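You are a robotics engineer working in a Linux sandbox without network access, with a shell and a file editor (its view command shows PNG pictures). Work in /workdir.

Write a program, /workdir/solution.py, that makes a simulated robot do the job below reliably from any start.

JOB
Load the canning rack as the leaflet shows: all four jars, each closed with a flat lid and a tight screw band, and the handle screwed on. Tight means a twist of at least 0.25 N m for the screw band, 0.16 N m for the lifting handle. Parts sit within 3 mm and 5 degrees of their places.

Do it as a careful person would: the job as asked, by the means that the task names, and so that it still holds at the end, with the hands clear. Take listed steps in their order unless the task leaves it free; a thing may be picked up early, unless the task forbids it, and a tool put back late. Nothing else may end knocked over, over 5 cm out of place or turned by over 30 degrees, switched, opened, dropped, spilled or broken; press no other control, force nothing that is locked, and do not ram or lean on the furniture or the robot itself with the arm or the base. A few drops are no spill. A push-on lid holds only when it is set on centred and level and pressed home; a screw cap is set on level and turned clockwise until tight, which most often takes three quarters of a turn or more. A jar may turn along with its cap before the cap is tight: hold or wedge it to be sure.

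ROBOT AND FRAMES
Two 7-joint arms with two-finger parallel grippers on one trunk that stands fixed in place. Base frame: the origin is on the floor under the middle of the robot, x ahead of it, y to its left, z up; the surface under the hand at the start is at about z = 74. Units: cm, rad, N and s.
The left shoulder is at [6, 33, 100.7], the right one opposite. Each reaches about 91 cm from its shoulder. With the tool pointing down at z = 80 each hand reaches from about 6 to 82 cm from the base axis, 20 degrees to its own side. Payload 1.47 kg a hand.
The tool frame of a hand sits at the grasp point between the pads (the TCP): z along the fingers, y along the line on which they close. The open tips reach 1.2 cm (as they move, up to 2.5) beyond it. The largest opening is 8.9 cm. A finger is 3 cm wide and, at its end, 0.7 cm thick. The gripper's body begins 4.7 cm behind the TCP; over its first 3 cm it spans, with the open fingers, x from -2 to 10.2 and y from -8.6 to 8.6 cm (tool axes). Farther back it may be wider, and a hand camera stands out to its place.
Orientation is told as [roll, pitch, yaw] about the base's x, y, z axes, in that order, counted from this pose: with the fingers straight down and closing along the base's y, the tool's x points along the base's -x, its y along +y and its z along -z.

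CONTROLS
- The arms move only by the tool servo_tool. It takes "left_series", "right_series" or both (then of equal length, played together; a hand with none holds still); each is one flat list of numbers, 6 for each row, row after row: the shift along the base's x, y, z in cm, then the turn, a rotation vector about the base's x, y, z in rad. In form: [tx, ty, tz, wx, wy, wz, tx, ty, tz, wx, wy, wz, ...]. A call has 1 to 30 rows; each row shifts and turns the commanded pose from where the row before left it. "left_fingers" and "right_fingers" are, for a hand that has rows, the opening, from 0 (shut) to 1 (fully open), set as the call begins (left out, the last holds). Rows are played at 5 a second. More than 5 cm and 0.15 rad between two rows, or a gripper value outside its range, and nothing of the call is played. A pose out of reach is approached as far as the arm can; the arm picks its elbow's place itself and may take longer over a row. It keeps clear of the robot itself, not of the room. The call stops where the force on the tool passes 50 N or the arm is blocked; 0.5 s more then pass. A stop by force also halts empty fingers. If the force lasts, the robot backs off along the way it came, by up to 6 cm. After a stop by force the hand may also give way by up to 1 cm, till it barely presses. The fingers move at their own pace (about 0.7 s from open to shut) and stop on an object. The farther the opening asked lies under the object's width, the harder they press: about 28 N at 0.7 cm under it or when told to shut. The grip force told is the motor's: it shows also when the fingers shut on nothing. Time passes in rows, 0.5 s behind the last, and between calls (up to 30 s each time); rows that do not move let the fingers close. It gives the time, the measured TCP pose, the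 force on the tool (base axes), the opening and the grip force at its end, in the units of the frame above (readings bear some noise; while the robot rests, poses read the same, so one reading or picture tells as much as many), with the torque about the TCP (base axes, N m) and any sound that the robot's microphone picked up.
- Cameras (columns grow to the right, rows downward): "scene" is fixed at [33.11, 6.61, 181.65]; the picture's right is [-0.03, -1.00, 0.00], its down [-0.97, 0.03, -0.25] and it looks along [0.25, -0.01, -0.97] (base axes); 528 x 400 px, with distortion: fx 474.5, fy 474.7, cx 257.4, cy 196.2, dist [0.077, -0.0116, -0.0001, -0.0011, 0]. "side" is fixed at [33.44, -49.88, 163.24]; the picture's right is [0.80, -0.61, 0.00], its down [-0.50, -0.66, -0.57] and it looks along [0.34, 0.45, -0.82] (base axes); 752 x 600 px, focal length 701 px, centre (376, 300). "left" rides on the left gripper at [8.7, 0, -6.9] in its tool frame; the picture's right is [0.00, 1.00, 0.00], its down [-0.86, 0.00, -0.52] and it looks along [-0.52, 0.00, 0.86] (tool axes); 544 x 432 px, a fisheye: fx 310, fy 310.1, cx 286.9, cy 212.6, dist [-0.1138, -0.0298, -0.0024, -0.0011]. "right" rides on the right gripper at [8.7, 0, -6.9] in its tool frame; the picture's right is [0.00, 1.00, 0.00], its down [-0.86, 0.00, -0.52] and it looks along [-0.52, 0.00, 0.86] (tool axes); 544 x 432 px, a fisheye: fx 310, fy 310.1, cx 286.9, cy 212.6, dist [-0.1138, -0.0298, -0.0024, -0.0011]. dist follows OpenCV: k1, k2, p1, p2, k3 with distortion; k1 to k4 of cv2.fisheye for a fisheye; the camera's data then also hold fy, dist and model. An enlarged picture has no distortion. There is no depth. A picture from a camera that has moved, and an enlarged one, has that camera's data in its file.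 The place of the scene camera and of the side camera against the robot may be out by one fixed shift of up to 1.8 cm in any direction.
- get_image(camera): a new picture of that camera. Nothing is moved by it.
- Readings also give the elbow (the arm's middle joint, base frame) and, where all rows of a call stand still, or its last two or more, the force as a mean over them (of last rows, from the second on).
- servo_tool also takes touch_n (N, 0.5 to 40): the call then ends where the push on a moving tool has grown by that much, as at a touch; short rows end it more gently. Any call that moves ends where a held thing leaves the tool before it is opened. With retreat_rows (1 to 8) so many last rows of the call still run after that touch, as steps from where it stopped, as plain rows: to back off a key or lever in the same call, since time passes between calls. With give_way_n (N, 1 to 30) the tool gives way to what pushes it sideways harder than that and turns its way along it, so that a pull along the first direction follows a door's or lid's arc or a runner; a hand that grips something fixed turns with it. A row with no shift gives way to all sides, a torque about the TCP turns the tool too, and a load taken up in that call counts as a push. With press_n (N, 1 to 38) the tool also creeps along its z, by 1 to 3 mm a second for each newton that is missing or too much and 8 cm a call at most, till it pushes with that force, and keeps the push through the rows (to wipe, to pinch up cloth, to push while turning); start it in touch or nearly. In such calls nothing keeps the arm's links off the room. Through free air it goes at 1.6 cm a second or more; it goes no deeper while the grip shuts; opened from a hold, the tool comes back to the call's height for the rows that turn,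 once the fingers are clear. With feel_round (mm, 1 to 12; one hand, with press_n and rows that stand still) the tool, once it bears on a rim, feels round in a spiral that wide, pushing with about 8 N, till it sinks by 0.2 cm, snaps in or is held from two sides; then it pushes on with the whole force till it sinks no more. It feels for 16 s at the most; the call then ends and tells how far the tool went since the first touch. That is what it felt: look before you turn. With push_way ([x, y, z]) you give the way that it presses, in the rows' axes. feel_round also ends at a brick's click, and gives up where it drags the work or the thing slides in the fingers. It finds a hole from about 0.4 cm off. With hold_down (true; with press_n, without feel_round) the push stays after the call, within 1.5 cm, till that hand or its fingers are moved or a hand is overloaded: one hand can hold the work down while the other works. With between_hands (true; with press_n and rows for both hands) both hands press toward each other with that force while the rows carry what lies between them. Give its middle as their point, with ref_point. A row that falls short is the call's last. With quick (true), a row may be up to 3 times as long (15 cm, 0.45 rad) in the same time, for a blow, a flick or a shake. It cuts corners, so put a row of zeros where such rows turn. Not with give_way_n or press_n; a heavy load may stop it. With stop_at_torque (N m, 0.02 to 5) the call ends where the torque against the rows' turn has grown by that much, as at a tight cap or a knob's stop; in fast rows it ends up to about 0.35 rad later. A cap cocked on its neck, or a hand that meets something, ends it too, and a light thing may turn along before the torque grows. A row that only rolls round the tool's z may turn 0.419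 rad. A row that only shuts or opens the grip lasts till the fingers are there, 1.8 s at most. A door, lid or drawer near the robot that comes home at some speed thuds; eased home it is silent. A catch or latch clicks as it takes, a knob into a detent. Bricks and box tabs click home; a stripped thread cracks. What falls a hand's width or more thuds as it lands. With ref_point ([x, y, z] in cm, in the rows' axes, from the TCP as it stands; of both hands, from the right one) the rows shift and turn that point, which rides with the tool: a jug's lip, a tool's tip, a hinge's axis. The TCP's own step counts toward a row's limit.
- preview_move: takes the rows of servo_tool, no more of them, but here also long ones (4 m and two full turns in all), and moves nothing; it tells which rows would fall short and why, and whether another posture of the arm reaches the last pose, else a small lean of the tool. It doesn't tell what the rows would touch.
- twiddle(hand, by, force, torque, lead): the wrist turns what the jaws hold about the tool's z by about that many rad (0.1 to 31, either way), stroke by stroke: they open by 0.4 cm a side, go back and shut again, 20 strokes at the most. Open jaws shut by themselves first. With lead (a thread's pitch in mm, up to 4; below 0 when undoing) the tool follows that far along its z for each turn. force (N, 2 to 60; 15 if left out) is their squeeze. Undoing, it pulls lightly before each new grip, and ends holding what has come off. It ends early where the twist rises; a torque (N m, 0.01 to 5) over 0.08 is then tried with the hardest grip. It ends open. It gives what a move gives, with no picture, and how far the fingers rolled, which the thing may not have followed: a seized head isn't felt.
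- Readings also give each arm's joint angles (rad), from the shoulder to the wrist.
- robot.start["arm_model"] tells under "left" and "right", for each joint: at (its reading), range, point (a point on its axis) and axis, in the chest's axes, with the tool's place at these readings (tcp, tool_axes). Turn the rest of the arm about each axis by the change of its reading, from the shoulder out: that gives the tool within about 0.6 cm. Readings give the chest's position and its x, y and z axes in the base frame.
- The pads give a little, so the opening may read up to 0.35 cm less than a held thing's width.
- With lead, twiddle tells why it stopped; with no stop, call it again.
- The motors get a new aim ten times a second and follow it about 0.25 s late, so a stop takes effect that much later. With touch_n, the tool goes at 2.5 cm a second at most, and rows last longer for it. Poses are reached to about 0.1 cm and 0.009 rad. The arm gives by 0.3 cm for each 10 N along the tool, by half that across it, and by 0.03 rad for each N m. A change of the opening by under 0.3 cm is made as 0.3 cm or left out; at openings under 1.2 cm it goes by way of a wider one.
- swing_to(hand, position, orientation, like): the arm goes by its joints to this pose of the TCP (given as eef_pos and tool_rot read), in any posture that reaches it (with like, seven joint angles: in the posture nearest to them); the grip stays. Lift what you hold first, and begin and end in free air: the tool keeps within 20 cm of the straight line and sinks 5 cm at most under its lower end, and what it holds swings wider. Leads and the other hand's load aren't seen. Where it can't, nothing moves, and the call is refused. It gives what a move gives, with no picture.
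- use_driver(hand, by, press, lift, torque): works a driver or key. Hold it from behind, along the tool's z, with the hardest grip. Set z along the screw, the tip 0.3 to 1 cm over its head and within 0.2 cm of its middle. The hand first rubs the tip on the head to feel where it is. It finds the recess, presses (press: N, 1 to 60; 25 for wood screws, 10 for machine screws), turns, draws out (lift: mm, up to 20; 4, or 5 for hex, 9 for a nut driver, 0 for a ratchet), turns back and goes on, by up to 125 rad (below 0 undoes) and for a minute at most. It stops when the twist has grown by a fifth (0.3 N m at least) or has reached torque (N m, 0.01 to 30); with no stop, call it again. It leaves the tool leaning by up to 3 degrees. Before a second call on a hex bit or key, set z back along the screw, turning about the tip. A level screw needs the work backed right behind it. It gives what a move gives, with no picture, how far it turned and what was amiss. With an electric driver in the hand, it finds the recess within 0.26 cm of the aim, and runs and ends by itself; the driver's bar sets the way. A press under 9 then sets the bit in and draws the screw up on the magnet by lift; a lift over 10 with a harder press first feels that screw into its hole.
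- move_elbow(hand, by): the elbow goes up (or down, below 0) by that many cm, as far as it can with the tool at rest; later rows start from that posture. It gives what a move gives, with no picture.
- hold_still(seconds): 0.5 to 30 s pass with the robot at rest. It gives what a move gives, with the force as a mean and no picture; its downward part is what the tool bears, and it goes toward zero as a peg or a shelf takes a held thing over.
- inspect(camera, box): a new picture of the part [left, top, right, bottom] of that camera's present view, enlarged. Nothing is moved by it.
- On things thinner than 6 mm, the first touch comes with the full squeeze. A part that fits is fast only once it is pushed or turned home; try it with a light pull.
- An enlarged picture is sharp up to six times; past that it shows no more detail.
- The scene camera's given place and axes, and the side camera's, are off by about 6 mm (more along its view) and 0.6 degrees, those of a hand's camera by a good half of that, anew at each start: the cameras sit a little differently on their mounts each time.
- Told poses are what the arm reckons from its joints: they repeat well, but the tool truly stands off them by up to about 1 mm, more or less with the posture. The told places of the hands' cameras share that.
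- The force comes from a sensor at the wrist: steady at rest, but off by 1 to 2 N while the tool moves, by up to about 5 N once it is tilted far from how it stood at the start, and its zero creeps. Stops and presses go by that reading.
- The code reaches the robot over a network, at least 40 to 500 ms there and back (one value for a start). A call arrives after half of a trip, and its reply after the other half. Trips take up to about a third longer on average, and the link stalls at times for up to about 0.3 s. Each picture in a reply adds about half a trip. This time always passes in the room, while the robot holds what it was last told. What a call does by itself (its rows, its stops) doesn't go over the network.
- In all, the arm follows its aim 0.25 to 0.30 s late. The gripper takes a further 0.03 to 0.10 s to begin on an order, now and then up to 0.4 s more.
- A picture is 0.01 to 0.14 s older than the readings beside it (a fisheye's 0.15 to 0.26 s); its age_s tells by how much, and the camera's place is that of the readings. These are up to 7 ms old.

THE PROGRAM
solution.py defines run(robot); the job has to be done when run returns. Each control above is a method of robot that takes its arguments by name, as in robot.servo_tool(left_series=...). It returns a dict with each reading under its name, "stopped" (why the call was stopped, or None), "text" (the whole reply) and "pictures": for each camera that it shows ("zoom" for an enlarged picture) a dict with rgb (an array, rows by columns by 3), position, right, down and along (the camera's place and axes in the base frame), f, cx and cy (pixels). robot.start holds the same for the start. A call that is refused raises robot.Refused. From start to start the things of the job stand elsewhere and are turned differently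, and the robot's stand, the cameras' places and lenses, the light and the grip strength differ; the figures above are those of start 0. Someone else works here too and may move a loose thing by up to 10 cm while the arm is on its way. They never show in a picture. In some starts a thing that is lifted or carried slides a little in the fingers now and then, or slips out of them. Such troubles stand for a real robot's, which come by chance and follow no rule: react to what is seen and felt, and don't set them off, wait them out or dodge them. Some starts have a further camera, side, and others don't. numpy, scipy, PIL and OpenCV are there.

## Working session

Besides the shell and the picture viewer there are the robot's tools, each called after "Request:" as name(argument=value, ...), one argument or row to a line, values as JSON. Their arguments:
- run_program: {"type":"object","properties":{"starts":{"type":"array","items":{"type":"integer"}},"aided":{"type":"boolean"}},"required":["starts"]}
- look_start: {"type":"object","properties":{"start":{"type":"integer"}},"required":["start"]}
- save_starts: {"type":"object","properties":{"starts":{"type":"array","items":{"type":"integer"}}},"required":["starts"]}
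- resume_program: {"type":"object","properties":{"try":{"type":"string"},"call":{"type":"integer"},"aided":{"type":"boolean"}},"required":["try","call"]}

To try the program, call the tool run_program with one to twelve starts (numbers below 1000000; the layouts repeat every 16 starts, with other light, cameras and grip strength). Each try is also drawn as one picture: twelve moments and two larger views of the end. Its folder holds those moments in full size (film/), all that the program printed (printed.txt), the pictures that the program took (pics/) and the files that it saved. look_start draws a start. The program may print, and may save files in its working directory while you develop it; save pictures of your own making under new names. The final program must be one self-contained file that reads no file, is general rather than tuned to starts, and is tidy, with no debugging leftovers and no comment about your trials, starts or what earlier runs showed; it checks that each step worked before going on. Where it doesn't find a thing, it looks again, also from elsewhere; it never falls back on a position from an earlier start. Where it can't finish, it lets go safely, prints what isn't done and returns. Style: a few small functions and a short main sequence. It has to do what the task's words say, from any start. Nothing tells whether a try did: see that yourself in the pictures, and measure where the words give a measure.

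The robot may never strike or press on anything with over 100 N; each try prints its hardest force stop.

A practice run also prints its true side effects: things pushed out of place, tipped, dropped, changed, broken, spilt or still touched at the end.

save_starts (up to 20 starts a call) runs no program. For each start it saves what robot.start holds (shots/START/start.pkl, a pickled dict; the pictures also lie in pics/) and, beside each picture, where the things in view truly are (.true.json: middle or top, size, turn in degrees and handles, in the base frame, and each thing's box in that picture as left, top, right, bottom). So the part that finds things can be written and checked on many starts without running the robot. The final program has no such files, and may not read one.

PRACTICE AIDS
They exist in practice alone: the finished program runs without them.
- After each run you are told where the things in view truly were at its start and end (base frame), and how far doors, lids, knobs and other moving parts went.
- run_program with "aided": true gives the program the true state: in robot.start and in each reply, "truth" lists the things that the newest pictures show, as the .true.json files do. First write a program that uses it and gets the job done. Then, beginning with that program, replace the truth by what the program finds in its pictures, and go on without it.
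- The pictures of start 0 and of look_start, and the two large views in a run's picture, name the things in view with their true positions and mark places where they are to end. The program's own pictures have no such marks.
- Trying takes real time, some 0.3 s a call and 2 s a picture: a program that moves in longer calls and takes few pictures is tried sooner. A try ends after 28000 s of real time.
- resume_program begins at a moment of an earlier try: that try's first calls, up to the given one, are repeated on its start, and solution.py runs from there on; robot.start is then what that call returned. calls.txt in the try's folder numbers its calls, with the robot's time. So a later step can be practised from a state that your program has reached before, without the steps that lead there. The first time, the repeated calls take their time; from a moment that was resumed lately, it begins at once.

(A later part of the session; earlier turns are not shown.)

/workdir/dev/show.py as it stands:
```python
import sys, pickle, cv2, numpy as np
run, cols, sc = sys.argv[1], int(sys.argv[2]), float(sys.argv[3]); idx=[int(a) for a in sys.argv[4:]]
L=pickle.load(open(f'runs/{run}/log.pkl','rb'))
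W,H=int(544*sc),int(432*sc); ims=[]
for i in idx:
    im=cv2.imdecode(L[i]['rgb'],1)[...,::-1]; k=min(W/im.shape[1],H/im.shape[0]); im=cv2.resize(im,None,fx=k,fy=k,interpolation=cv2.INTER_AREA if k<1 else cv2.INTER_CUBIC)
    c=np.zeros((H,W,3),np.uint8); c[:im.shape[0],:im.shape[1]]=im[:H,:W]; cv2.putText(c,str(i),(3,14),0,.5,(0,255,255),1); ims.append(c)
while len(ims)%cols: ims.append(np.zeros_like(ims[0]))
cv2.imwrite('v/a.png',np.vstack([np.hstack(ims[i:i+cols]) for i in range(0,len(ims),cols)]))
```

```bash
    fan = np.multiply.outer(np.exp(1j * headings), np.linspace(2.6, 8.4, 20)[:, None] + 1j * np.linspace(-1.6, 1.6, 33))
    strips = np.stack([fan.real, fan.imag, 0 * fan.real], -1).reshape(len(fan), -1, 3)
    found = []
    for knob in peaks(cv2.GaussianBlur(blobs, (0, 0), 1.5), grid, 21, 0.48):
        light = view.light(knob + strips).reshape(fan.shape)
        middle, left, right = light[..., 11:22], light[..., :1], light[..., -1:]
        contrast = (abs(middle - (left + right) / 2) - abs(left - right) / 2).mean(-1) * (middle.mean(-1) > 3.8)
        rod = np.percentile(contrast, 30, axis=1)
        edges = abs(np.median(np.gradient(light, axis=2), axis=1))
        sharp = gaussian_filter1d(np.sqrt(edges[:, 9:16].mean(1) * edges[:, 17:24].mean(1)), 2, mode="wrap")
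        if rod.max() > 0.1:
            near = np.cos(headings - headings[rod.argmax()]) > 0.98
            found.append((knob, knob + 11.8 * way(headings[np.argmax(sharp * near)])))
    return found


def clutter(view):
    """Points of the table at which the picture shows the edge of something."""
    grid = level_grid(MIDDLE, 62, 0.4)
    return grid[np.hypot(*np.gradient(cv2.GaussianBlur(view.light(grid), (0, 0), 1))) > 0.04][:, :2]


def rack_outline(view):
    """The middle of the rack's round plate, or None."""
    grid = level_grid(at(MIDDLE, PLATE), 50, 0.25)
    return next(iter(peaks(roundness(view.colours(grid), 10.15 / 0.25), grid, 41, 0.46)), None)


def hole_grid(view, guess, trust=0.0):
    """Match the rack's grid of holes: its middle and turn, the holes' steps in the grid and their places."""
    grid = level_grid(at(guess, PLATE), 21, 0.06)
    hole = cv2.GaussianBlur(np.float32(np.hypot(*np.mgrid[-8:9, -8:9]) > 3.7), (0, 0), 0.9)
    holes = peaks(np.pad(cv2.matchTemplate(view.light(grid), hole, cv2.TM_CCOEFF_NORMED), 8), grid, 9, 0.85)
    z = holes @ [1, 1j, 0]
    turned = z * np.exp(-1j * np.arange(0, np.pi / 2, 0.01)[:, None]) / PITCH
    waves = np.array([np.exp(2j * np.pi * f(turned)).sum(-1) for f in (np.real, np.imag)])
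    best = np.argmax(abs(waves).sum(0))
    steps = turned[best] - np.angle(waves[:, best]) @ [1, 1j] / (2 * np.pi)
    good = abs(steps - np.round(steps)) < 0.2
    if good.sum() < 15:
        return None
    steps, z = np.round(steps[good]), z[good]
    yaw = np.angle(np.vdot(steps - steps.mean(), z - z.mean()))
    # the middle is the node that has the plate's edge round it and no holes on it or beyond that edge
    nodes = np.round(np.median(steps.real) + 1j * np.median(steps.imag)) + [1, 1j] @ np.mgrid[-7:8, -7:8].reshape(2, -1)
    middles = z.mean() + PITCH * np.exp(1j * yaw) * (nodes - steps.mean())
    pixels = [(f(middles) - grid[0, 0, k]) / 0.12 for k, f in enumerate((np.real, np.imag))]
    score = map_coordinates(roundness(view.colours(grid[::2, ::2]), 10.15 / 0.12), pixels, order=1)
    score -= 0.05 * (abs(abs(steps - nodes[:, None]) - 4) > 3.4).sum(-1)
    score += trust * (abs(middles - complex(*guess[:2])) < 0.5)
    second, node = np.argsort(score)[-2:]
    if score[node] < score[second] + 0.08:
        return None
    return np.array([middles[node].real, middles[node].imag, PLATE]), yaw, steps - nodes[node], holes[good]


def camera_mount(pictures, guess):
    """Work out how a hand's camera sits on its mount from views of the rack's holes; None if they don't agree."""
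    grids = [hole_grid(View(picture), guess) for picture in pictures]
    if any(grid is None or apart(grid[0], grids[0][0]) > 2.5 for grid in grids):
        return None
    middle, yaw = grids[0][:2]
    # unknowns: the rack's place and turn, the mount, and the arm's own small error in each picture
    spread = np.r_[9, 9, 1, 0.25, 0.25, 0.4, [0.004] * 3, ([0.05] * 3 + [0.0015] * 3) * len(pictures)]

    def misfit(scaled):
        errors, x = [scaled], scaled * spread
        for picture, (_, own_yaw, steps, holes), sag in zip(pictures, grids, x[9:].reshape(-1, 6)):
            z = PITCH * steps * np.exp(1j * (yaw + x[2] + np.pi / 2 * np.round((own_yaw - yaw) * 2 / np.pi)))
            model = middle + np.c_[x[0] + z.real, x[1] + z.imag, 0 * z.real]
            pixels = View(picture, x[3:9] + sag).project(model) - View(picture).project(holes)
            errors.append(np.arcsinh(pixels.ravel() / 0.3))
        return np.concatenate(errors)
    return (least_squares(misfit, 0 * spread).x * spread)[3:9]


# ---------------------------------------------------------------- one arm

class Hand:
    def __init__(self, robot, name):
        self.robot, self.name = robot, name
        self.side = 1 if name == "left" else -1
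        self.shoulder = np.add(robot.start["chest position"], robot.start["arm_model"][name]["point"][1])
        self.mount = np.zeros(6)
        self.parked = False
        self.read(robot.start)

    def read(self, reply):
        def reading(key):
            return np.array(reply[f"{self.name}_{key}"])
        self.p, self.R = reading("eef_pos"), Rot.from_euler("xyz", reading("tool_rot")).as_matrix() @ HOME
        self.gap, self.gripping = float(reading("finger_gap")), reading("grip_force") > 5
        self.torque, self.roll = reading("wrist_torque"), self.side * reading("joint angles")[6]
        self.stopped = reply["stopped"]

    def point(self, hold):
        """Base coordinates of a point given in the tool frame."""
        return self.p + self.R @ hold

    def outward(self, p):
        return bearing(np.subtract(p[:2], self.shoulder[:2]))

    def reaches(self, p, R):
        """True if the wrist stays short of the stretched arm's length."""
        arm = p - 24.7 * R[:, 2] - self.shoulder
        along = arm @ R[:, 2]
        return np.hypot(along, np.linalg.norm(arm - along * R[:, 2]) - 7.6) < 64.2

    def lean_for(self, part, *bases):
        """The least lean at which the hand can grip the part at all these places, or None."""
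        for lean in (LEAN, 0.55, 0.65, 0.8):
            poses = [grasp_pose(part, base, self.outward(base), lean) for base in bases]
            if all(self.reaches(p + rise * UP, R) for p, R in poses for rise in (0, 4)):
                return lean
        return None

    def play(self, rows, gap=None, **how):
        """Run rows; True if nothing stopped them."""
        if gap is not None:
            how[self.name + "_fingers"] = min(float(gap) / 8.9, 1.0)
        for first in range(0, len(rows), 30):
            how[self.name + "_series"] = np.ravel(rows[first:first + 30]).astype(float).tolist()
            self.read(self.robot.servo_tool(**how))
            if self.stopped:
                break
        return not self.stopped

    def move(self, *poses, step=4.0, **how):
        rows, p, R = [], self.p, self.R
        for p1, R1 in poses:
            row = np.r_[p1 - p, Rot.from_matrix(R1 @ R.T).as_rotvec()]
            count = int(np.ceil(max(np.linalg.norm(row[:3]) / step, np.linalg.norm(row[3:]) / 0.14, 1e-6)))
            rows += [row / count] * count
            p, R = p1, R1
        return self.play(rows + [STILL], **how)

    def swing(self, p, R):
        """Go to a pose in a posture whose wrist is not wound up."""
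        roll = (bearing(R[:, 0]) - self.outward(p) + np.pi) % (2 * np.pi) - np.pi
        like = np.array([-self.side * self.outward(p), 0.1, 0.0, 1.9, 0.0, 1.0, self.side * roll])
        self.read(self.robot.swing_to(hand=self.name, position=p.tolist(), like=like.tolist(),
                                      orientation=Rot.from_matrix(R @ HOME).as_euler("xyz").tolist()))

    def lower(self, depth):
        """Go down gently, till a touch."""
        self.play([[0, 0, -0.2, 0, 0, 0]] * int(np.ceil(max(depth, 0.2) / 0.2)), touch_n=3)

    def press(self, rows, force, **how):
        return self.play(rows, press_n=force, push_way=[0, 0, -1], **how)

    def close_on(self, above, p, R, shut, width):
        """Come down to a pose and shut the fingers; True if they hold something of that width."""
        self.move((at(p, above), R))
        return self.move((p, R), step=0.5, touch_n=8) and self.play([STILL], gap=shut) and self.holds(width)

    def holds(self, width):
        return self.gripping and abs(self.gap - width) < 0.4

    def let_go(self, width):
        self.play([STILL] * 3 + [[0, 0, 1.5, 0, 0, 0]] * 2, gap=max(width + 1.3, self.gap + 0.8 * self.gripping))

    def look(self):
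        return View(self.robot.get_image(camera=self.name)["pictures"][self.name], self.mount)


# ---------------------------------------------------------------- the job

class Job:
    def __init__(self, robot):
        self.robot = robot
        self.hands = Hand(robot, "left"), Hand(robot, "right")
        self.floor = TABLE + 13.5          # height at which an empty hand clears everything
        self.rack, self.yaw, self.clutter = None, 0.0, None
        self.loose = {part: [] for part in LOOKS}
        self.fitted = {part: [] for part in LOOKS}

    # ---- getting about

    def nearest_hand(self, p):
        return min(self.hands, key=lambda hand: apart(hand.shoulder, p))

    def place_of(self, part, cup):
        offset = 0 if part is HANDLE else 6.55 * way(self.yaw + np.pi / 4 + cup * np.pi / 2)
        return at(self.rack + offset, part.rest)

    def in_the_open(self, p):
        return apart(p, self.rack) > 11.5 and 26 < p[0] < 93 and abs(p[1]) < 58

    def park(self, hand):
        if hand.parked:
            return
        if hand.p[2] < TABLE + 22:
            back = hand.p - 6 * way(hand.outward(hand.p)) * (apart(hand.p, hand.shoulder) > 50)
            hand.move((at(hand.p, max(hand.p[2], self.floor)), hand.R), (at(back, TABLE + 25), hand.R))
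        hand.swing(np.array([42.0, 48.0 * hand.side, TABLE + 32]), attitude(0.3 * hand.side, LEAN))
        hand.parked = True

    def make_room(self, hand):
        self.park(self.hands[hand is self.hands[0]])
        hand.parked = False

    def travel(self, hand, p, R, gap):
        """Take the empty hand to a pose, over everything on the table."""
        self.make_room(hand)
        if not hand.move((at(hand.p, max(hand.p[2], self.floor)), hand.R), (p, R), gap=gap):
            raise Trouble(f"the {hand.name} hand's way was blocked")

    def look_down(self, hand, point, gap, heading=None, lean=LEAN, rise=0.0):
        """A view from straight above the point."""
        R = attitude(hand.outward(point) if heading is None else heading, lean)
        self.travel(hand, at(point - R @ CAMERA, self.floor + rise), R, gap)
        return hand.look()

    # ---- finding things

    def outlooks(self):
        """Ever new views of the table: from the fixed cameras, then from the hands, and all that once more."""
        for _ in range(2):
            for camera in [name for name in ("scene", "side") if name in self.robot.start["pictures"]]:
                for hand in self.hands:
                    self.park(hand)
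                view = View(self.robot.get_image(camera=camera)["pictures"][camera])
                rack = rack_outline(view)
                if rack is not None and self.rack is not None and apart(rack, self.rack) < 4:
                    view.position += self.rack - rack
                if camera == "scene":
                    self.clutter = cKDTree(clutter(view))
                yield view
            for point in [62, -20], [62, 20], [56, 44], [56, -44], [42, -10]:
                yield self.look_down(self.nearest_hand(point), at(point, TABLE), 8.9, 0.0, 0.55, 17)

    def calibrate(self, hand):
        """Learn how the hand's camera sits from three views of the rack; True if that worked."""
        out = hand.outward(self.rack)
        point = self.rack - max(apart(self.rack, hand.shoulder) - 68, 3) * way(out)
        pictures = [self.look_down(hand, point + 4 * offset * way(out + np.pi / 2), 8.9, out + offset, rise=1).picture
                    for offset in (-0.9, 0.0, 0.9)]
        mount = camera_mount(pictures, self.rack)
        if mount is not None:
            hand.mount = mount
        return mount is not None and self.find_rack(View(pictures[1], mount))

    def survey(self):
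        """Find the rack, set up both hands' cameras on it and find the loose parts."""
        for view in self.outlooks():
            self.rack = rack_outline(view)
            if self.rack is not None and all(self.calibrate(hand) for hand in self.hands):
                break
        else:
            raise Trouble("the rack was not found")
        for part in JAR, LID, BAND:
            self.loose[part] = self.search(part, self.outlooks())

    def search(self, part, views):
        """Rough places of the loose parts of one kind, from the first of the views that shows any."""
        for view in views:
            places = spots(view, part, at(MIDDLE, PEGS if part is LID else TABLE), 60, LOOKS[part].least, 0.15)
            if part is HANDLE:
                places = [(knob + foot) / 2 for knob, foot in lying_handles(view, MIDDLE, 62)] + places
            places = [p for p in places if self.in_the_open(p)]
            if places:
                return places[:4]
        raise Trouble(f"no {part.name} was found")

    def find_rack(self, view, trust=0.0):
        grid = hole_grid(view, self.rack, trust)
        if grid is not None:
            self.rack = grid[0]
            self.yaw += (grid[1] - self.yaw + np.pi / 4) % (np.pi / 2) - np.pi / 4
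        return grid is not None

    def find(self, view, part, guess):
        """The exact place of a part that is on the rack at the guess, or on the table near it; or None."""
        if self.in_the_open(guess):
            others = [p for p in self.loose[part] if apart(p, guess) > 0]
            places = [p for p in spots(view, part, guess, 12, LOOKS[part].least)
                      if self.in_the_open(p) and all(apart(p, other) > 2.5 for other in others)]
            places = [at(p, lid_level(view, p)) if part is LID else p for p in places]
        else:
            places = [p for p in spots(view, part, guess, 3, 0.42) if apart(p, guess) < 2.5]
        if not places:
            return None
        return fit_circles(view, LOOKS[part].top, min(places, key=lambda p: apart(p, guess)))[0]

    def find_on_rack(self, hand, part, cup, heading=None, lean=LEAN):
        """Look at a part's place on the rack, from higher up if need be; returns where the part is, or None."""
        for rise in 0, 5:
            view = self.look_down(hand, self.place_of(part, cup), part.wide, heading, lean, rise)
            self.find_rack(view)
            seen = self.find(view, part, self.place_of(part, cup))
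            if seen is not None:
                return seen
        return None

    def free_spot(self, start, giver, taker):
        """A clear place on the table that both hands reach with ease."""
        grid = np.mgrid[36:77:2.0, -44:45:2.0].reshape(2, -1).T

        def distance(p):
            return np.linalg.norm(grid - p[:2], axis=1)
        room = [self.clutter.query(grid)[0] + 2, distance(self.rack) - 11]
        room += [distance(p) - 1 for things in self.loose.values() for p in things]
        strain = [9 - np.min(room, axis=0), distance(taker.shoulder) - 74,
                  distance(giver.shoulder) - 74, 52 - distance(giver.shoulder)]
        return at(grid[np.argmin(distance(start) + 30 * np.maximum(strain, 0).sum(axis=0))], TABLE)

    # ---- picking and placing upright parts

    def heading_for(self, hand, part, base, lean):
        """The heading near outward that keeps the fingers off the neighbours."""
        others = [(p, kind.width / 2) for kind, things in self.loose.items() for p in things
                  if p is not base and p[2] + kind.height > base[2] + part.bite]

        def merit(offset):
            p, R = grasp_pose(part, base, hand.outward(base) + offset, lean)
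            fingers = [p + side * R[:, 1] * (part.wide / 2 + 0.6) for side in (1, -1)]
            room = min([apart(finger, q) - radius for finger in fingers for q, radius in others] + [3.0])
            return room - 0.3 * abs(offset) - 9 * (not hand.reaches(p + 2 * UP, R))
        return hand.outward(base) + max(np.arange(-0.75, 0.8, 0.25), key=merit)

    def grip(self, hand, part, base, heading, lean=LEAN):
        """Close on an upright part that was just looked at; True if it is held."""
        if hand.close_on(base[2] + part.height + 3.6, *grasp_pose(part, base, heading, lean), part.shut, part.width):
            return True
        hand.let_go(part.width)
        return False

    def pick(self, hand, part, base, lean):
        """Take a loose part, or correct its place in the list; returns its underside in the tool frame, or None."""
        heading = self.heading_for(hand, part, base, lean)
        seen = self.find(self.look_down(hand, base, part.wide, heading, lean), part, base)
        self.loose[part] = [p for p in self.loose[part] if p is not base]
        if seen is not None:
            if apart(seen, base) < 2.5 and self.grip(hand, part, seen, heading, lean):
                return hand.R.T @ (seen - hand.p) * [1, 0, 1]
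            self.loose[part].append(seen)
        return None

    def carry(self, hand, part, hold, goal, R):
        """Bring the held part's underside to the goal, as low as the jars on the way allow."""
        start = hand.point(hold)
        jars = self.loose[JAR] + [self.place_of(JAR, cup) for cup in self.fitted[JAR]]
        clear = len(jars) + (part is JAR) == 4 and all(line_distance(p, start, goal) > 7.5 for p in jars)
        z = max(TABLE + 3.7 if clear else JAR_TOP + 1.6, goal[2], start[2] + 1)
        lift = hand.p + (z - start[2]) * UP
        hand.move((lift, hand.R), (at(goal, z) - R @ hold, R), (goal - R @ hold, R), step=3.0)
        return not hand.stopped and hand.holds(part.width)

    def set_down(self, hand, part, hold, lean, taker):
        """Put the held part on a free place from which the taker can fetch it."""
        spot = self.free_spot(hand.p, hand, taker)
        self.carry(hand, part, hold, spot + 1.5 * UP, attitude(hand.outward(spot), lean))
        if hand.holds(part.width):
            hand.lower(hand.point(hold)[2] - TABLE + 0.7)
        self.loose[part].append(at(hand.point(hold), TABLE))
        hand.let_go(part.width)

    def seat(self, hand, part, cup, hold, lean):
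        """Line the held part up with its place by sight and lower it; True if it went home."""
        heading, under = hand.outward(self.place_of(part, cup)), {LID: JAR, BAND: LID}.get(part)
        R, aside = attitude(heading, lean), -5.8 * way(heading) * bool(under)
        for _ in range(4):
            expected = self.place_of(part, cup)
            if not self.carry(hand, part, hold, at(expected, part.over) + aside, R):
                break
            view = hand.look()
            self.find_rack(view, 0.2)
            goal = self.find(view, under, self.place_of(under, cup)) if under else self.place_of(part, cup)
            if goal is None or apart(goal, expected) > 2:
                continue
            hold[:] = hand.R.T @ (held_place(view, part, hand.point(hold)) - hand.p)
            hand.move((at(goal, part.over) - R @ hold, R), step=2.0)
            hand.lower(part.over - part.rest + 0.5)
            if hand.point(hold)[2] > part.rest + part.proud and part is not LID:
                hand.press([STILL] * 5, 6, feel_round=3)
            if hand.point(hold)[2] < part.rest + part.proud:
                return True
        return False

    def place(self, hand, part, cup, hold, lean):
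        """Put the held part on the rack and look at it there; True if it sits as it should."""
        if not self.seat(hand, part, cup, hold, lean) and hand.holds(part.width):
            self.set_down(hand, part, hold, lean, hand)
            self.find_rack(self.look_down(hand, self.place_of(part, cup), part.wide, lean=lean))
            return False
        hand.let_go(part.width)
        seen = self.find_on_rack(hand, part, cup, lean=lean)
        if seen is not None and apart(seen, self.place_of(part, cup)) < 0.5:
            return True
        self.loose[part] = [] if seen is None else self.loose[part] + [seen]
        return False

    def install(self, part, cup):
        """Fetch one part, by way of the other hand if need be, and put it in its place."""
        views = self.outlooks()
        for _ in range(14):
            if not self.loose[part]:
                self.loose[part] = [self.stand_handle(views)] if part is HANDLE else self.search(part, views)
            goal = self.place_of(part, cup)
            base = min(self.loose[part], key=lambda p: apart(p, goal))
            able = [hand for hand in self.hands if hand.lean_for(part, base, goal)]
            hand = min(able, key=lambda h: max(apart(h.shoulder, base), apart(h.shoulder, goal)),
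                       default=self.nearest_hand(base))
            lean = hand.lean_for(part, base, goal if able else base) or 0.8
            hold = self.pick(hand, part, base, lean)
            if hold is not None and not able:
                self.set_down(hand, part, hold, lean, self.nearest_hand(goal))
            elif hold is not None and self.place(hand, part, cup, hold, lean):
                self.fitted[part].append(cup)
                return
        raise Trouble(f"a {part.name} could not be put in its place")

    # ---- the lying handle

    def stand_handle(self, views):
        """Find the handle and work on it till it stands on its foot; returns where it stands."""
        self.floor, places = TABLE + 19, []
        for _ in range(14):
            places = places or self.search(HANDLE, views)
            place = at(places.pop(0), TABLE)
            view = self.look_down(self.nearest_hand(place), place, 8.9, rise=4)
            standing = self.find(view, HANDLE, place)
            if standing is not None:
                return standing
            lying = [ends for ends in lying_handles(view, place, 18) if self.in_the_open(ends[0])]
            if lying:
                places = [self.lift_handle(*lying[0])]
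        raise Trouble("the lifting handle could not be stood up")

    def lift_handle(self, knob, foot):
        """Take the handle by its rod and stand it up, or bring it nearer if it is too far; returns its new place."""
        hand = self.nearest_hand(knob)
        self.make_room(hand)
        poses = rod_poses(knob, foot, hand.outward((knob + foot) / 2))
        reached = [hand.reaches(p, R) and hand.reaches(p + 5 * UP, R) for p, R in poses[:-1]] + [True]
        p, R = poses[reached.index(True)]
        hand.swing(at(p - 3 * way(hand.outward(p)), TABLE + 22), R)
        hand.move((at(p, TABLE + 14), R), gap=3.0)
        if hand.close_on(p[2] + 4, p, R, 0.0, 1.0):
            if reached[0]:
                spot = self.stand_up(hand, foot)
                if spot is not None:
                    return spot
            else:
                shift = (56 - apart(knob, hand.shoulder)) * way(hand.outward(knob))
                hand.move((p + 2.5 * UP, R), (p + 2.5 * UP + shift, R), (p + UP + shift, R), step=3.0)
                hand.lower(1.4)
        place = hand.p
        hand.let_go(1.7)
        self.park(hand)
        return place

    def stand_up(self, hand, foot):
        """Turn the held handle upright and leave it on a free place; returns that place, or None if it was lost."""
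        spot = self.free_spot(hand.p, hand, self.nearest_hand(self.rack))
        hold, out = hand.R.T @ (at(foot, TABLE + 1.9) - hand.p), hand.outward(spot)
        high, upright = at(hand.p, TABLE + 13), attitude(out, np.pi / 2 - LEAN + 0.03)
        hand.move((high, hand.R), (high, attitude(hand.outward(hand.p) + hand.roll / 2, -LEAN)),
                  (at(spot, high[2]), attitude(out, -LEAN)), (spot + 2.5 * UP - upright @ hold, upright), step=3.0)
        if not hand.holds(1.0):
            return None
        hand.lower(4.0)
        hand.play([STILL], gap=5.5)
        back = hand.p - 7 * way(out) + 2 * UP
        hand.move((back, upright), (at(back, TABLE + 20), attitude(out, LEAN)), step=2.0)
        return spot

    # ---- screwing

    def regrip(self, hand, part, cup, offset):
        """Grip a part on its thread, turned back from outward by the offset; returns where it is."""
        for _ in range(3):
            heading = hand.outward(self.place_of(part, cup)) + offset
            seen = self.find_on_rack(hand, part, cup, heading)
            if seen is not None and self.grip(hand, part, at(seen, part.rest - 0.55), heading):
                return seen
        raise Trouble(f"the {part.name} could not be gripped on its thread")

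    def run_down(self, hand, part, cup, turns, limit):
        """Screw a part on in strokes as long as the reach allows, by that many turns or till it resists."""
        while turns > 0:
            base = self.place_of(part, cup)
            half = next((half for half in (1.4, 1.2, 1.0, 0.8, 0.6) if all(
                hand.reaches(*grasp_pose(part, base + UP, hand.outward(base) + end)) for end in (half, -half))), 0.45)
            self.regrip(hand, part, cup, half)
            count = int(np.ceil(2 * half / 0.14))
            free = hand.press([STILL] * 2 + [[0, 0, 0, 0, 0, -2 * half / count]] * count, 9,
                              give_way_n=2, stop_at_torque=limit)
            hand.let_go(part.width)
            turns = turns - half / np.pi if free else 0

    def twist(self, hand, part, cup, aim, tilt):
        """Twist a part home in small steps, up to the aim; returns the highest twist felt.

        A jar would spin in its cup, so it is tipped by the tilt, which wedges it there, and set straight afterwards.
        """
        base = self.place_of(part, cup)
        across = way(hand.outward(base) + np.pi / 2)
        toward = across if across @ (base - self.rack) > 0 else -across
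        hinge = np.cross(UP, toward)
        # the zero of the torque depends on the tool's attitude
        self.travel(hand, at(base, self.floor + 2), turn(hinge, tilt) @ attitude(hand.outward(base) + 0.1, LEAN), part.wide)
        hand.play([STILL] * 3)
        zero, twists = hand.torque, [0.0]
        pivot = at(self.regrip(hand, part, cup, 0.25), PLATE + 1.0) + 2.65 * toward
        hand.press([STILL] * 3 + [np.r_[0, 0, 0, hinge * tilt / 7]] * 7, 9, ref_point=(pivot - hand.p).tolist())
        while len(twists) < 9 and max(twists) < aim and not hand.stopped:
            more = 0.005 * (0 < tilt < 0.33)
            tilt += 2 * more
            axis = turn(hinge, tilt) @ UP
            hand.press([np.r_[more * np.cross(hinge, hand.p - pivot), more * hinge - 0.035 * axis]] * 2 + [STILL] * 2, 9)
            twists.append((hand.torque - zero) @ axis)
        hand.press([np.r_[0, 0, 0, -hinge * tilt / 6]] * 6 + [STILL] * 2, 5, ref_point=(pivot - hand.p).tolist())
        hand.let_go(part.width)
        return max(twists)

    def tighten(self, part, cup, turns, tight, tilt=0.0):
        """Screw a part on till it bears more than the twist that counts as tight, and see that it sits straight."""
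        hand = self.nearest_hand(self.place_of(part, cup))
        for margin in np.linspace(0.07, 0.03, 6):
            self.run_down(hand, part, cup, turns, tight)
            if self.twist(hand, part, cup, tight + 0.11, tilt) > tight + margin:
                seen = self.find_on_rack(hand, part, cup)
                if seen is not None and apart(seen, self.place_of(part, cup)) < 0.5:
                    return
        raise Trouble(f"the {part.name} did not end tight and straight")

    def withdraw(self):
        """Set down whatever is still held and take both hands away."""
        for hand in self.hands:
            if hand.gripping:
                hand.lower(hand.p[2] - TABLE - 3)
                hand.let_go(hand.gap)
            self.park(hand)


def load_rack(job):
    job.survey()
    jars = np.mean(job.loose[JAR], axis=0)
    cups = sorted(range(4), key=lambda cup: -apart(job.place_of(JAR, cup), jars))
    for part in JAR, LID:
        for cup in cups:
            job.install(part, cup)
    for cup in cups:
        job.install(BAND, cup)
        job.tighten(BAND, cup, turns=1.35, tight=0.25, tilt=0.28)
    job.install(HANDLE, 0)
    job.tighten(HANDLE, 0, turns=6, tight=0.16)


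def run(robot):
    job = Job(robot)
    try:
        load_rack(job)
    except (Trouble, robot.Refused) as trouble:
        missing = [f"{(1 if part is HANDLE else 4) - len(cups)} x {part.name}" for part, cups in job.fitted.items()]
        print(f"Not done: {trouble}. Not yet on the rack: {', '.join(missing)}.")
    job.withdraw()
E
cat > dev/wrap.py <<'E'


# ================= development wrapper
import pickle, traceback
np.set_printoptions(precision=2, suppress=True, linewidth=200)
LOG = open('trace.txt', 'w')
class Spy:
    def __init__(s, robot):
        s.r = robot; s.start = dict(robot.start); s.Refused = robot.Refused; s.n = 0; s.log = []; s.state = dict(robot.start); s.truth = None
    def __getattr__(s, name):
        def f(**k):
            r = getattr(s.r, name)(**k); s.n += 1; s.state.update(r)
            h = k.get('hand') or ('left' if 'left_series' in k else 'right')
            if name != 'get_image':
                g = lambda x: np.array(r[h + '_' + x])
                print('      .', s.n, name[:5], h[0], [a for a in k if a not in ('left_series', 'right_series', 'push_way', 'hand', 'position', 'like', 'orientation')], g('eef_pos'), g('tool_rot'), 'F', g('ft_force'), 'T', g('wrist_torque'), g('finger_gap'), g('grip_force'), (r['stopped'] or '')[:60], file=LOG)
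            for line in r['text'].split('\n'):
                if any(x in line for x in ('reach', 'heard', 'sound', 'thud', 'click', 'crack', 'left the tool', 'blocked', 'passed', 'joint limit')):
                    print('   !!', s.n, name, line[:200], file=LOG)
            for p in r.get('pictures', {}).values():
                s.truth = r.get('truth')
                q = dict(p, truth=s.truth, n=s.n, cam=k.get('camera'), rgb=cv2.imencode('.png', p['rgb'])[1], mount=[h.mount for h in s.job.hands if h.name == k.get('camera')], rack=s.job.rack)
                s.log.append(q); print('      pic', len(s.log) - 1, s.n, k.get('camera'), file=LOG)
            return r
        return f
SPY = [None]
def short(a):
    if isinstance(a, Part): return a.name.split()[-1].upper()
    if isinstance(a, Hand): return a.name
    if isinstance(a, (View, Job)) or hasattr(a, '__next__'): return ''
    if isinstance(a, (list, tuple)): return '[' + ' '.join(short(x) for x in a) + ']'
    if isinstance(a, float): return f'{a:.3f}'
    return str(a)
def error(name, a, r):
    T = SPY[0].truth
    if not T or r is None: return ''
    if name in ('find', 'held_place'):
        part = [x for x in a if isinstance(x, Part)][0]
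        c = [np.array(t['centre']) - UP * part.height / 2 for t in T if t['name'] == part.name]
        return 'err ' + str(min((r - x for x in c), key=np.linalg.norm)) if c else 'err none'
    if name == 'find_rack':
        c = [t for t in T if t['name'] == 'canning rack']
        return 'err %s %.1f' % ((a[0].rack - c[0]['centre'])[:2], (np.degrees(a[0].yaw) - c[0]['yaw'] + 45) % 90 - 45) if c else ''
    return ''
def traced(f, name):
    def g(*a, **k):
        if name in ('install', 'tighten', 'stand_handle', 'lift_handle', 'set_down'): print('>>', SPY[0].n, name, *map(short, a), file=LOG)
        r = f(*a, **k); print('  =', SPY[0].n, name, *map(short, a), '->', short(r), error(name, a, r), file=LOG); LOG.flush(); return r
    return g
for name in 'calibrate search find_rack find pick seat place twist lift_handle stand_up stand_handle install tighten set_down grip free_spot'.split():
    setattr(Job, name, traced(getattr(Job, name), name))
held_place = traced(held_place, 'held_place')
def session(robot, body):
    spy = SPY[0] = Spy(robot); job = spy.job = Job(spy)
    try:
        body(job); print('DONE', spy.n); print('DONE', file=LOG)
    except Exception as e:
        print('FAILED', spy.n, repr(e)[:200]); print('FAILED', traceback.format_exc(), file=LOG)
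    try:
        job.withdraw(); r = spy.get_image(camera='scene')
        for t in r.get('truth') or []: print('END', t, file=LOG)
    finally:
        pickle.dump(spy.log, open('log.pkl', 'wb')); LOG.close()
def run(robot): session(robot, load_rack)
E
cat dev/main.py dev/wrap.py > solution.py; python3 -m pyflakes dev/main.py 2>/dev/null; python3 -c "import ast;ast.parse(open('solution.py').read())"; wc -l dev/main.py; awk 'length>120' dev/main.py
```

```text
801 dev/main.py
        self.travel(hand, at(base, self.floor + 2), turn(hinge, tilt) @ attitude(hand.outward(base) + 0.1, LEAN), part.wide)
            hand.press([np.r_[more * np.cross(hinge, hand.p - pivot), more * hinge - 0.035 * axis]] * 2 + [STILL] * 2, 9)
```

Request:
run_program(
  starts=[0,2,3,5],
  aided=true,
)

```text
start 0: the program ran to its end; ended at 1030 s after 479 calls; force stops 0; side effects: none; picture: runs/027_start0/film.png
truly, at the start (base frame, cm): canning rack middle [69.5, 8.1, 75.4], turned 105.0 degrees; canning jar middle [70.3, 33.3, 77.3], turned -16.0 degrees; flat lid middle [52.0, 17.0, 76.2], turned -90.0 degrees; canning jar middle [66.4, 25.3, 77.3], turned -177.0 degrees; flat lid middle [52.0, 9.0, 76.2], turned -90.0 degrees; canning jar middle [79.8, 46.5, 77.3], turned 151.0 degrees; flat lid middle [52.0, 1.0, 76.2], turned -90.0 degrees; canning jar middle [86.8, 34.0, 77.3], turned 166.0 degrees; flat lid middle [52.0, -7.0, 76.2], turned -90.0 degrees; screw band middle [61.1, -14.5, 74.7], turned -176.0 degrees; screw band middle [80.7, -21.1, 74.7], turned -177.0 degrees; screw band middle [42.1, -3.6, 74.7], turned 98.0 degrees; screw band middle [51.7, -17.6, 74.7], turned 9.0 degrees; lifting handle middle [63.0, -36.6, 75.7], turned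 157.0 degrees; lid stand middle [52.0, 5.0, 75.0], turned -90.0 degrees
truly, at the end (base frame, cm): canning rack middle [69.6, 8.6, 75.4], turned 88.0 degrees; canning jar middle [74.2, 3.8, 78.2], turned -171.0 degrees; flat lid middle [65.0, 13.4, 81.5], turned 63.0 degrees; canning jar middle [64.9, 4.1, 78.2], turned -77.0 degrees; flat lid middle [74.2, 3.8, 81.5], turned 156.0 degrees; canning jar middle [74.4, 13.2, 78.2], turned -98.0 degrees; flat lid middle [64.8, 4.1, 81.5], turned 65.0 degrees; canning jar middle [65.1, 13.4, 78.2], turned -58.0 degrees; flat lid middle [74.4, 13.2, 81.5], turned 70.0 degrees; screw band middle [64.9, 4.1, 81.2], turned -113.0 degrees; screw band middle [74.2, 3.8, 81.2], turned -29.0 degrees; screw band middle [65.1, 13.4, 81.2], turned -173.0 degrees; screw band middle [74.4, 13.2, 81.2], turned 90.0 degrees; lifting handle middle [69.6, 8.6, 81.6], turned -145.0 degrees
DONE 476

start 2: the program ran to its end; ended at 480 s after 245 calls; force stops 0; side effects: none; picture: runs/027_start2/film.png
truly, at the start (base frame, cm): canning rack middle [70.7, 2.4, 75.4], turned 174.0 degrees; canning jar middle [88.1, 30.2, 77.3], turned 174.0 degrees; flat lid middle [51.3, 19.0, 76.2], turned -91.0 degrees; canning jar middle [62.2, 18.6, 77.3], turned -87.0 degrees; flat lid middle [51.1, 11.0, 76.2], turned -91.0 degrees; canning jar middle [78.3, 26.1, 77.3], turned -52.0 degrees; flat lid middle [50.9, 3.0, 76.2], turned -91.0 degrees; canning jar middle [55.8, 28.1, 77.3], turned -81.0 degrees; flat lid middle [50.7, -5.0, 76.2], turned -91.0 degrees; screw band middle [76.5, -22.7, 74.7], turned 87.0 degrees; screw band middle [66.0, -23.8, 74.7], turned 171.0 degrees; screw band middle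 [59.6, -13.8, 74.7], turned -177.0 degrees; screw band middle [55.2, -40.7, 74.7], turned -48.0 degrees; lifting handle middle [45.3, -20.2, 75.7], turned -160.0 degrees; lid stand middle [51.0, 7.0, 75.0], turned -91.0 degrees
truly, at the end (base frame, cm): canning rack middle [70.7, 2.4, 75.4], turned 174.0 degrees; canning jar middle [88.1, 30.2, 77.3], turned 174.0 degrees; flat lid middle [51.3, 19.0, 76.2], turned -91.0 degrees; canning jar middle [62.2, 18.6, 77.3], turned -87.0 degrees; flat lid middle [51.1, 11.0, 76.2], turned -91.0 degrees; canning jar middle [78.3, 26.1, 77.3], turned -52.0 degrees; flat lid middle [50.9, 3.0, 76.2], turned -91.0 degrees; canning jar middle [55.8, 28.1, 77.3], turned -81.0 degrees; flat lid middle [50.7, -5.0, 76.2], turned -91.0 degrees; screw band middle [76.5, -22.7, 74.7], turned 87.0 degrees; screw band middle [66.0, -23.8, 74.7], turned 171.0 degrees; screw band middle [59.6, -13.8, 74.7], turned -177.0 degrees; screw band middle [55.2, -40.7, 74.7], turned -48.0 degrees; lifting handle middle [45.3, -20.2, 75.7], turned -160.0 degrees
FAILED 242 Trouble('the rack was not found')

start 3: the program ran to its end; ended at 755 s after 372 calls; force stops 0; side effects: none; picture: runs/027_start3/film.png
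truly, at the start (base frame, cm): canning rack middle [67.7, 5.4, 75.4], turned 4.0 degrees; canning jar middle [37.5, -6.3, 77.3], turned -167.0 degrees; flat lid middle [48.3, 12.1, 76.2], turned -90.0 degrees; canning jar middle [69.1, 23.8, 77.3], turned -21.0 degrees; flat lid middle [48.3, 4.1, 76.2], turned -90.0 degrees; canning jar middle [80.8, 27.8, 77.3], turned -42.0 degrees; flat lid middle [48.3, -3.9, 76.2], turned -90.0 degrees; canning jar middle [56.8, 21.3, 77.3], turned 169.0 degrees; flat lid middle [48.3, -11.9, 76.2], turned -90.0 degrees; screw band middle [90.3, -35.4, 74.7], turned 18.0 degrees; screw band middle [51.8, -21.3, 74.7], turned 97.0 degrees; screw band middle [71.9, -18.2, 74.7], turned 98.0 degrees; screw band middle [74.4, -26.7, 74.7], turned 70.0 degrees; lifting handle middle [59.4, -38.7, 75.7], turned 3.0 degrees; lid stand middle [48.3, 0.1, 75.0], turned -90.0 degrees
truly, at the end (base frame, cm): canning rack middle [68.1, 4.8, 75.4], turned -2.0 degrees; canning jar middle [63.6, 9.6, 78.2], turned -145.0 degrees; flat lid middle [72.9, 9.2, 81.5], turned 78.0 degrees; canning jar middle [72.6, 0.1, 78.2], turned -160.0 degrees; flat lid middle [72.7, 0.1, 81.5], turned 155.0 degrees; canning jar middle [72.9, 9.3, 78.2], turned 127.0 degrees; flat lid middle [63.2, 0.3, 81.5], turned 68.0 degrees; canning jar middle [63.2, 0.3, 78.2], turned -53.0 degrees; flat lid middle [63.7, 9.6, 81.5], turned -72.0 degrees; screw band middle [93.9, -30.2, 74.7], turned 16.0 degrees; screw band middle [63.2, 0.3, 81.2], turned 167.0 degrees; screw band middle [72.6, 0.1, 81.2], turned -79.0 degrees; screw band middle [72.9, 9.3, 81.2], turned 166.0 degrees; lifting handle middle [59.4, -38.7, 75.7], turned 3.0 degrees
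FAILED 370 Trouble('no screw band was found')

start 5: the program ran to its end; ended at 960 s after 484 calls; force stops 0; side effects: none; picture: runs/027_start5/film.png
truly, at the start (base frame, cm): canning rack middle [70.4, -6.7, 75.4], turned -2.0 degrees; canning jar middle [60.3, 16.3, 77.3], turned 67.0 degrees; flat lid middle [49.9, 6.7, 76.2], turned -90.0 degrees; canning jar middle [65.0, 29.3, 77.3], turned 100.0 degrees; flat lid middle [50.0, -1.3, 76.2], turned -90.0 degrees; canning jar middle [39.3, -5.8, 77.3], turned 139.0 degrees; flat lid middle [50.0, -9.3, 76.2], turned -90.0 degrees; canning jar middle [75.1, 17.2, 77.3], turned -9.0 degrees; flat lid middle [50.0, -17.3, 76.2], turned -90.0 degrees; screw band middle [55.8, -36.1, 74.7], turned 65.0 degrees; screw band middle [66.3, -31.4, 74.7], turned -62.0 degrees; screw band middle [79.4, -28.9, 74.7], turned 76.0 degrees; screw band middle [55.2, -27.1, 74.7], turned 150.0 degrees; lifting handle middle [80.4, -44.7, 75.7], turned 102.0 degrees; lid stand middle [50.0, -5.3, 75.0], turned -90.0 degrees
truly, at the end (base frame, cm): canning rack middle [70.6, -6.6, 75.4], turned -7.0 degrees; canning jar middle [75.8, -2.4, 78.2], turned -81.0 degrees; flat lid middle [66.5, -1.5, 81.5], turned 59.0 degrees; canning jar middle [66.4, -1.4, 78.2], turned -125.0 degrees; flat lid middle [75.9, -2.4, 81.5], turned 131.0 degrees; canning jar middle [65.5, -10.7, 78.2], turned -81.0 degrees; flat lid middle [74.7, -11.8, 81.5], turned 55.0 degrees; canning jar middle [74.7, -11.8, 78.2], turned 141.0 degrees; flat lid middle [65.5, -10.8, 81.5], turned 71.0 degrees; screw band middle [66.4, -1.4, 81.2], turned 165.0 degrees; screw band middle [75.8, -2.4, 81.2], turned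 96.0 degrees; screw band middle [74.7, -11.8, 81.2], turned 161.0 degrees; screw band middle [65.5, -10.7, 81.2], turned -103.0 degrees; lifting handle middle [70.6, -6.6, 81.6], turned -133.0 degrees
DONE 481
```

```bash
cd /workdir; grep -av '^      ' runs/027_start2/trace.txt | head -12; echo; grep -av '^      ' runs/027_start3/trace.txt | tail -32 | cut -c1-220; python3 dev/show.py 027_start2 3 0.75 0 1 2 3 4 5
```

```text
  = 9 find_rack   -> True err [-0.03 -0.18] -0.6
  = 9 calibrate  left -> True 
  = 17 calibrate  right -> False 
  = 26 find_rack   -> True err [-0.02 -0.22] -0.6
  = 26 calibrate  left -> True 
  = 34 calibrate  right -> False 
  = 43 find_rack   -> True err [-0.01 -0.19] -0.5
  = 43 calibrate  left -> True 
  = 51 calibrate  right -> False 
  = 61 find_rack   -> True err [-0.02 -0.17] -0.6
  = 61 calibrate  left -> True 
  = 69 calibrate  right -> False 

  = 356 pick  left BAND [75.42 17.49 74.  ] 0.450 -> None 
FAILED Traceback (most recent call last):
  File "solution.py", line 857, in session
    body(job); print('DONE', spy.n); print('DONE', file=LOG)
    ~~~~^^^^^
  File "solution.py", line 788, in load_rack
    job.install(BAND, cup)
    ~~~~~~~~~~~^^^^^^^^^^^
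  File "solution.py", line 849, in g
    r = f(*a, **k); print('  =', SPY[0].n, name, *map(short, a), '->', short(r), error(name, a, r), file=LOG); LOG.flush(); return r
  File "solution.py", line 641, in install
    self.loose[part] = [self.stand_handle(views)] if part is HANDLE else self.search(part, views)
  File "solution.py", line 849, in g
    r = f(*a, **k); print('  =', SPY[0].n, name, *map(short, a), '->', short(r), error(name, a, r), file=LOG); LOG.flush(); return r
  File "solution.py", line 506, in search
    raise Trouble(f"no {part.name} was found")
<run_path>.Trouble: no screw band was found

END {'name': 'canning rack', 'centre': [68.1, 4.8, 75.4], 'size': [20.4, 20.4, 2.9], 'yaw': -2.0, 'tilt': 0, 'foot_top_z': [74.0, 76.9]}
END {'name': 'canning jar', 'centre': [63.6, 9.6, 78.2], 'size': [5.6, 5.6, 6.6], 'yaw': -145.0, 'tilt': 0, 'foot_top_z': [74.9, 81.5]}
END {'name': 'flat lid', 'centre': [72.9, 9.2, 81.5], 'size': [4.5, 4.5, 0.4], 'yaw': 78.0, 'tilt': 0, 'foot_top_z': [81.3, 81.7]}
END {'name': 'canning jar', 'centre': [72.6, 0.1, 78.2], 'size': [5.6, 5.6, 6.6], 'yaw': -160.0, 'tilt': 0, 'foot_top_z': [74.9, 81.5]}
END {'name': 'flat lid', 'centre': [72.7, 0.1, 81.5], 'size': [4.5, 4.5, 0.4], 'yaw': 155.0, 'tilt': 0, 'foot_top_z': [81.3, 81.7]}
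END {'name': 'canning jar', 'centre': [72.9, 9.3, 78.2], 'size': [5.6, 5.6, 6.6], 'yaw': 127.0, 'tilt': 0, 'foot_top_z': [74.9, 81.5]}
END {'name': 'flat lid', 'centre': [63.2, 0.3, 81.5], 'size': [4.5, 4.5, 0.4], 'yaw': 68.0, 'tilt': 0, 'foot_top_z': [81.3, 81.7]}
END {'name': 'canning jar', 'centre': [63.2, 0.3, 78.2], 'size': [5.6, 5.6, 6.6], 'yaw': -53.0, 'tilt': 0, 'foot_top_z': [74.9, 81.5]}
END {'name': 'flat lid', 'centre': [63.7, 9.6, 81.5], 'size': [4.5, 4.5, 0.4], 'yaw': -72.0, 'tilt': 0, 'foot_top_z': [81.3, 81.7]}
END {'name': 'screw band', 'centre': [93.9, -30.2, 74.7], 'size': [5.4, 5.4, 1.4], 'yaw': 16.0, 'tilt': 0, 'foot_top_z': [74.0, 75.4]}
END {'name': 'screw band', 'centre': [63.2, 0.3, 81.2], 'size': [5.4, 5.4, 1.4], 'yaw': 167.0, 'tilt': 0, 'foot_top_z': [80.5, 81.9]}
END {'name': 'screw band', 'centre': [72.6, 0.1, 81.2], 'size': [5.4, 5.4, 1.4], 'yaw': -79.0, 'tilt': 0, 'foot_top_z': [80.5, 81.9]}
END {'name': 'screw band', 'centre': [72.9, 9.3, 81.2], 'size': [5.4, 5.4, 1.4], 'yaw': 166.0, 'tilt': 0, 'foot_top_z': [80.5, 81.9]}
END {'name': 'lifting handle', 'centre': [59.4, -38.7, 75.7], 'size': [3.8, 3.8, 13.3], 'yaw': 3.0, 'tilt': 92, 'foot_top_z': [73.6, 77.8]}
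```

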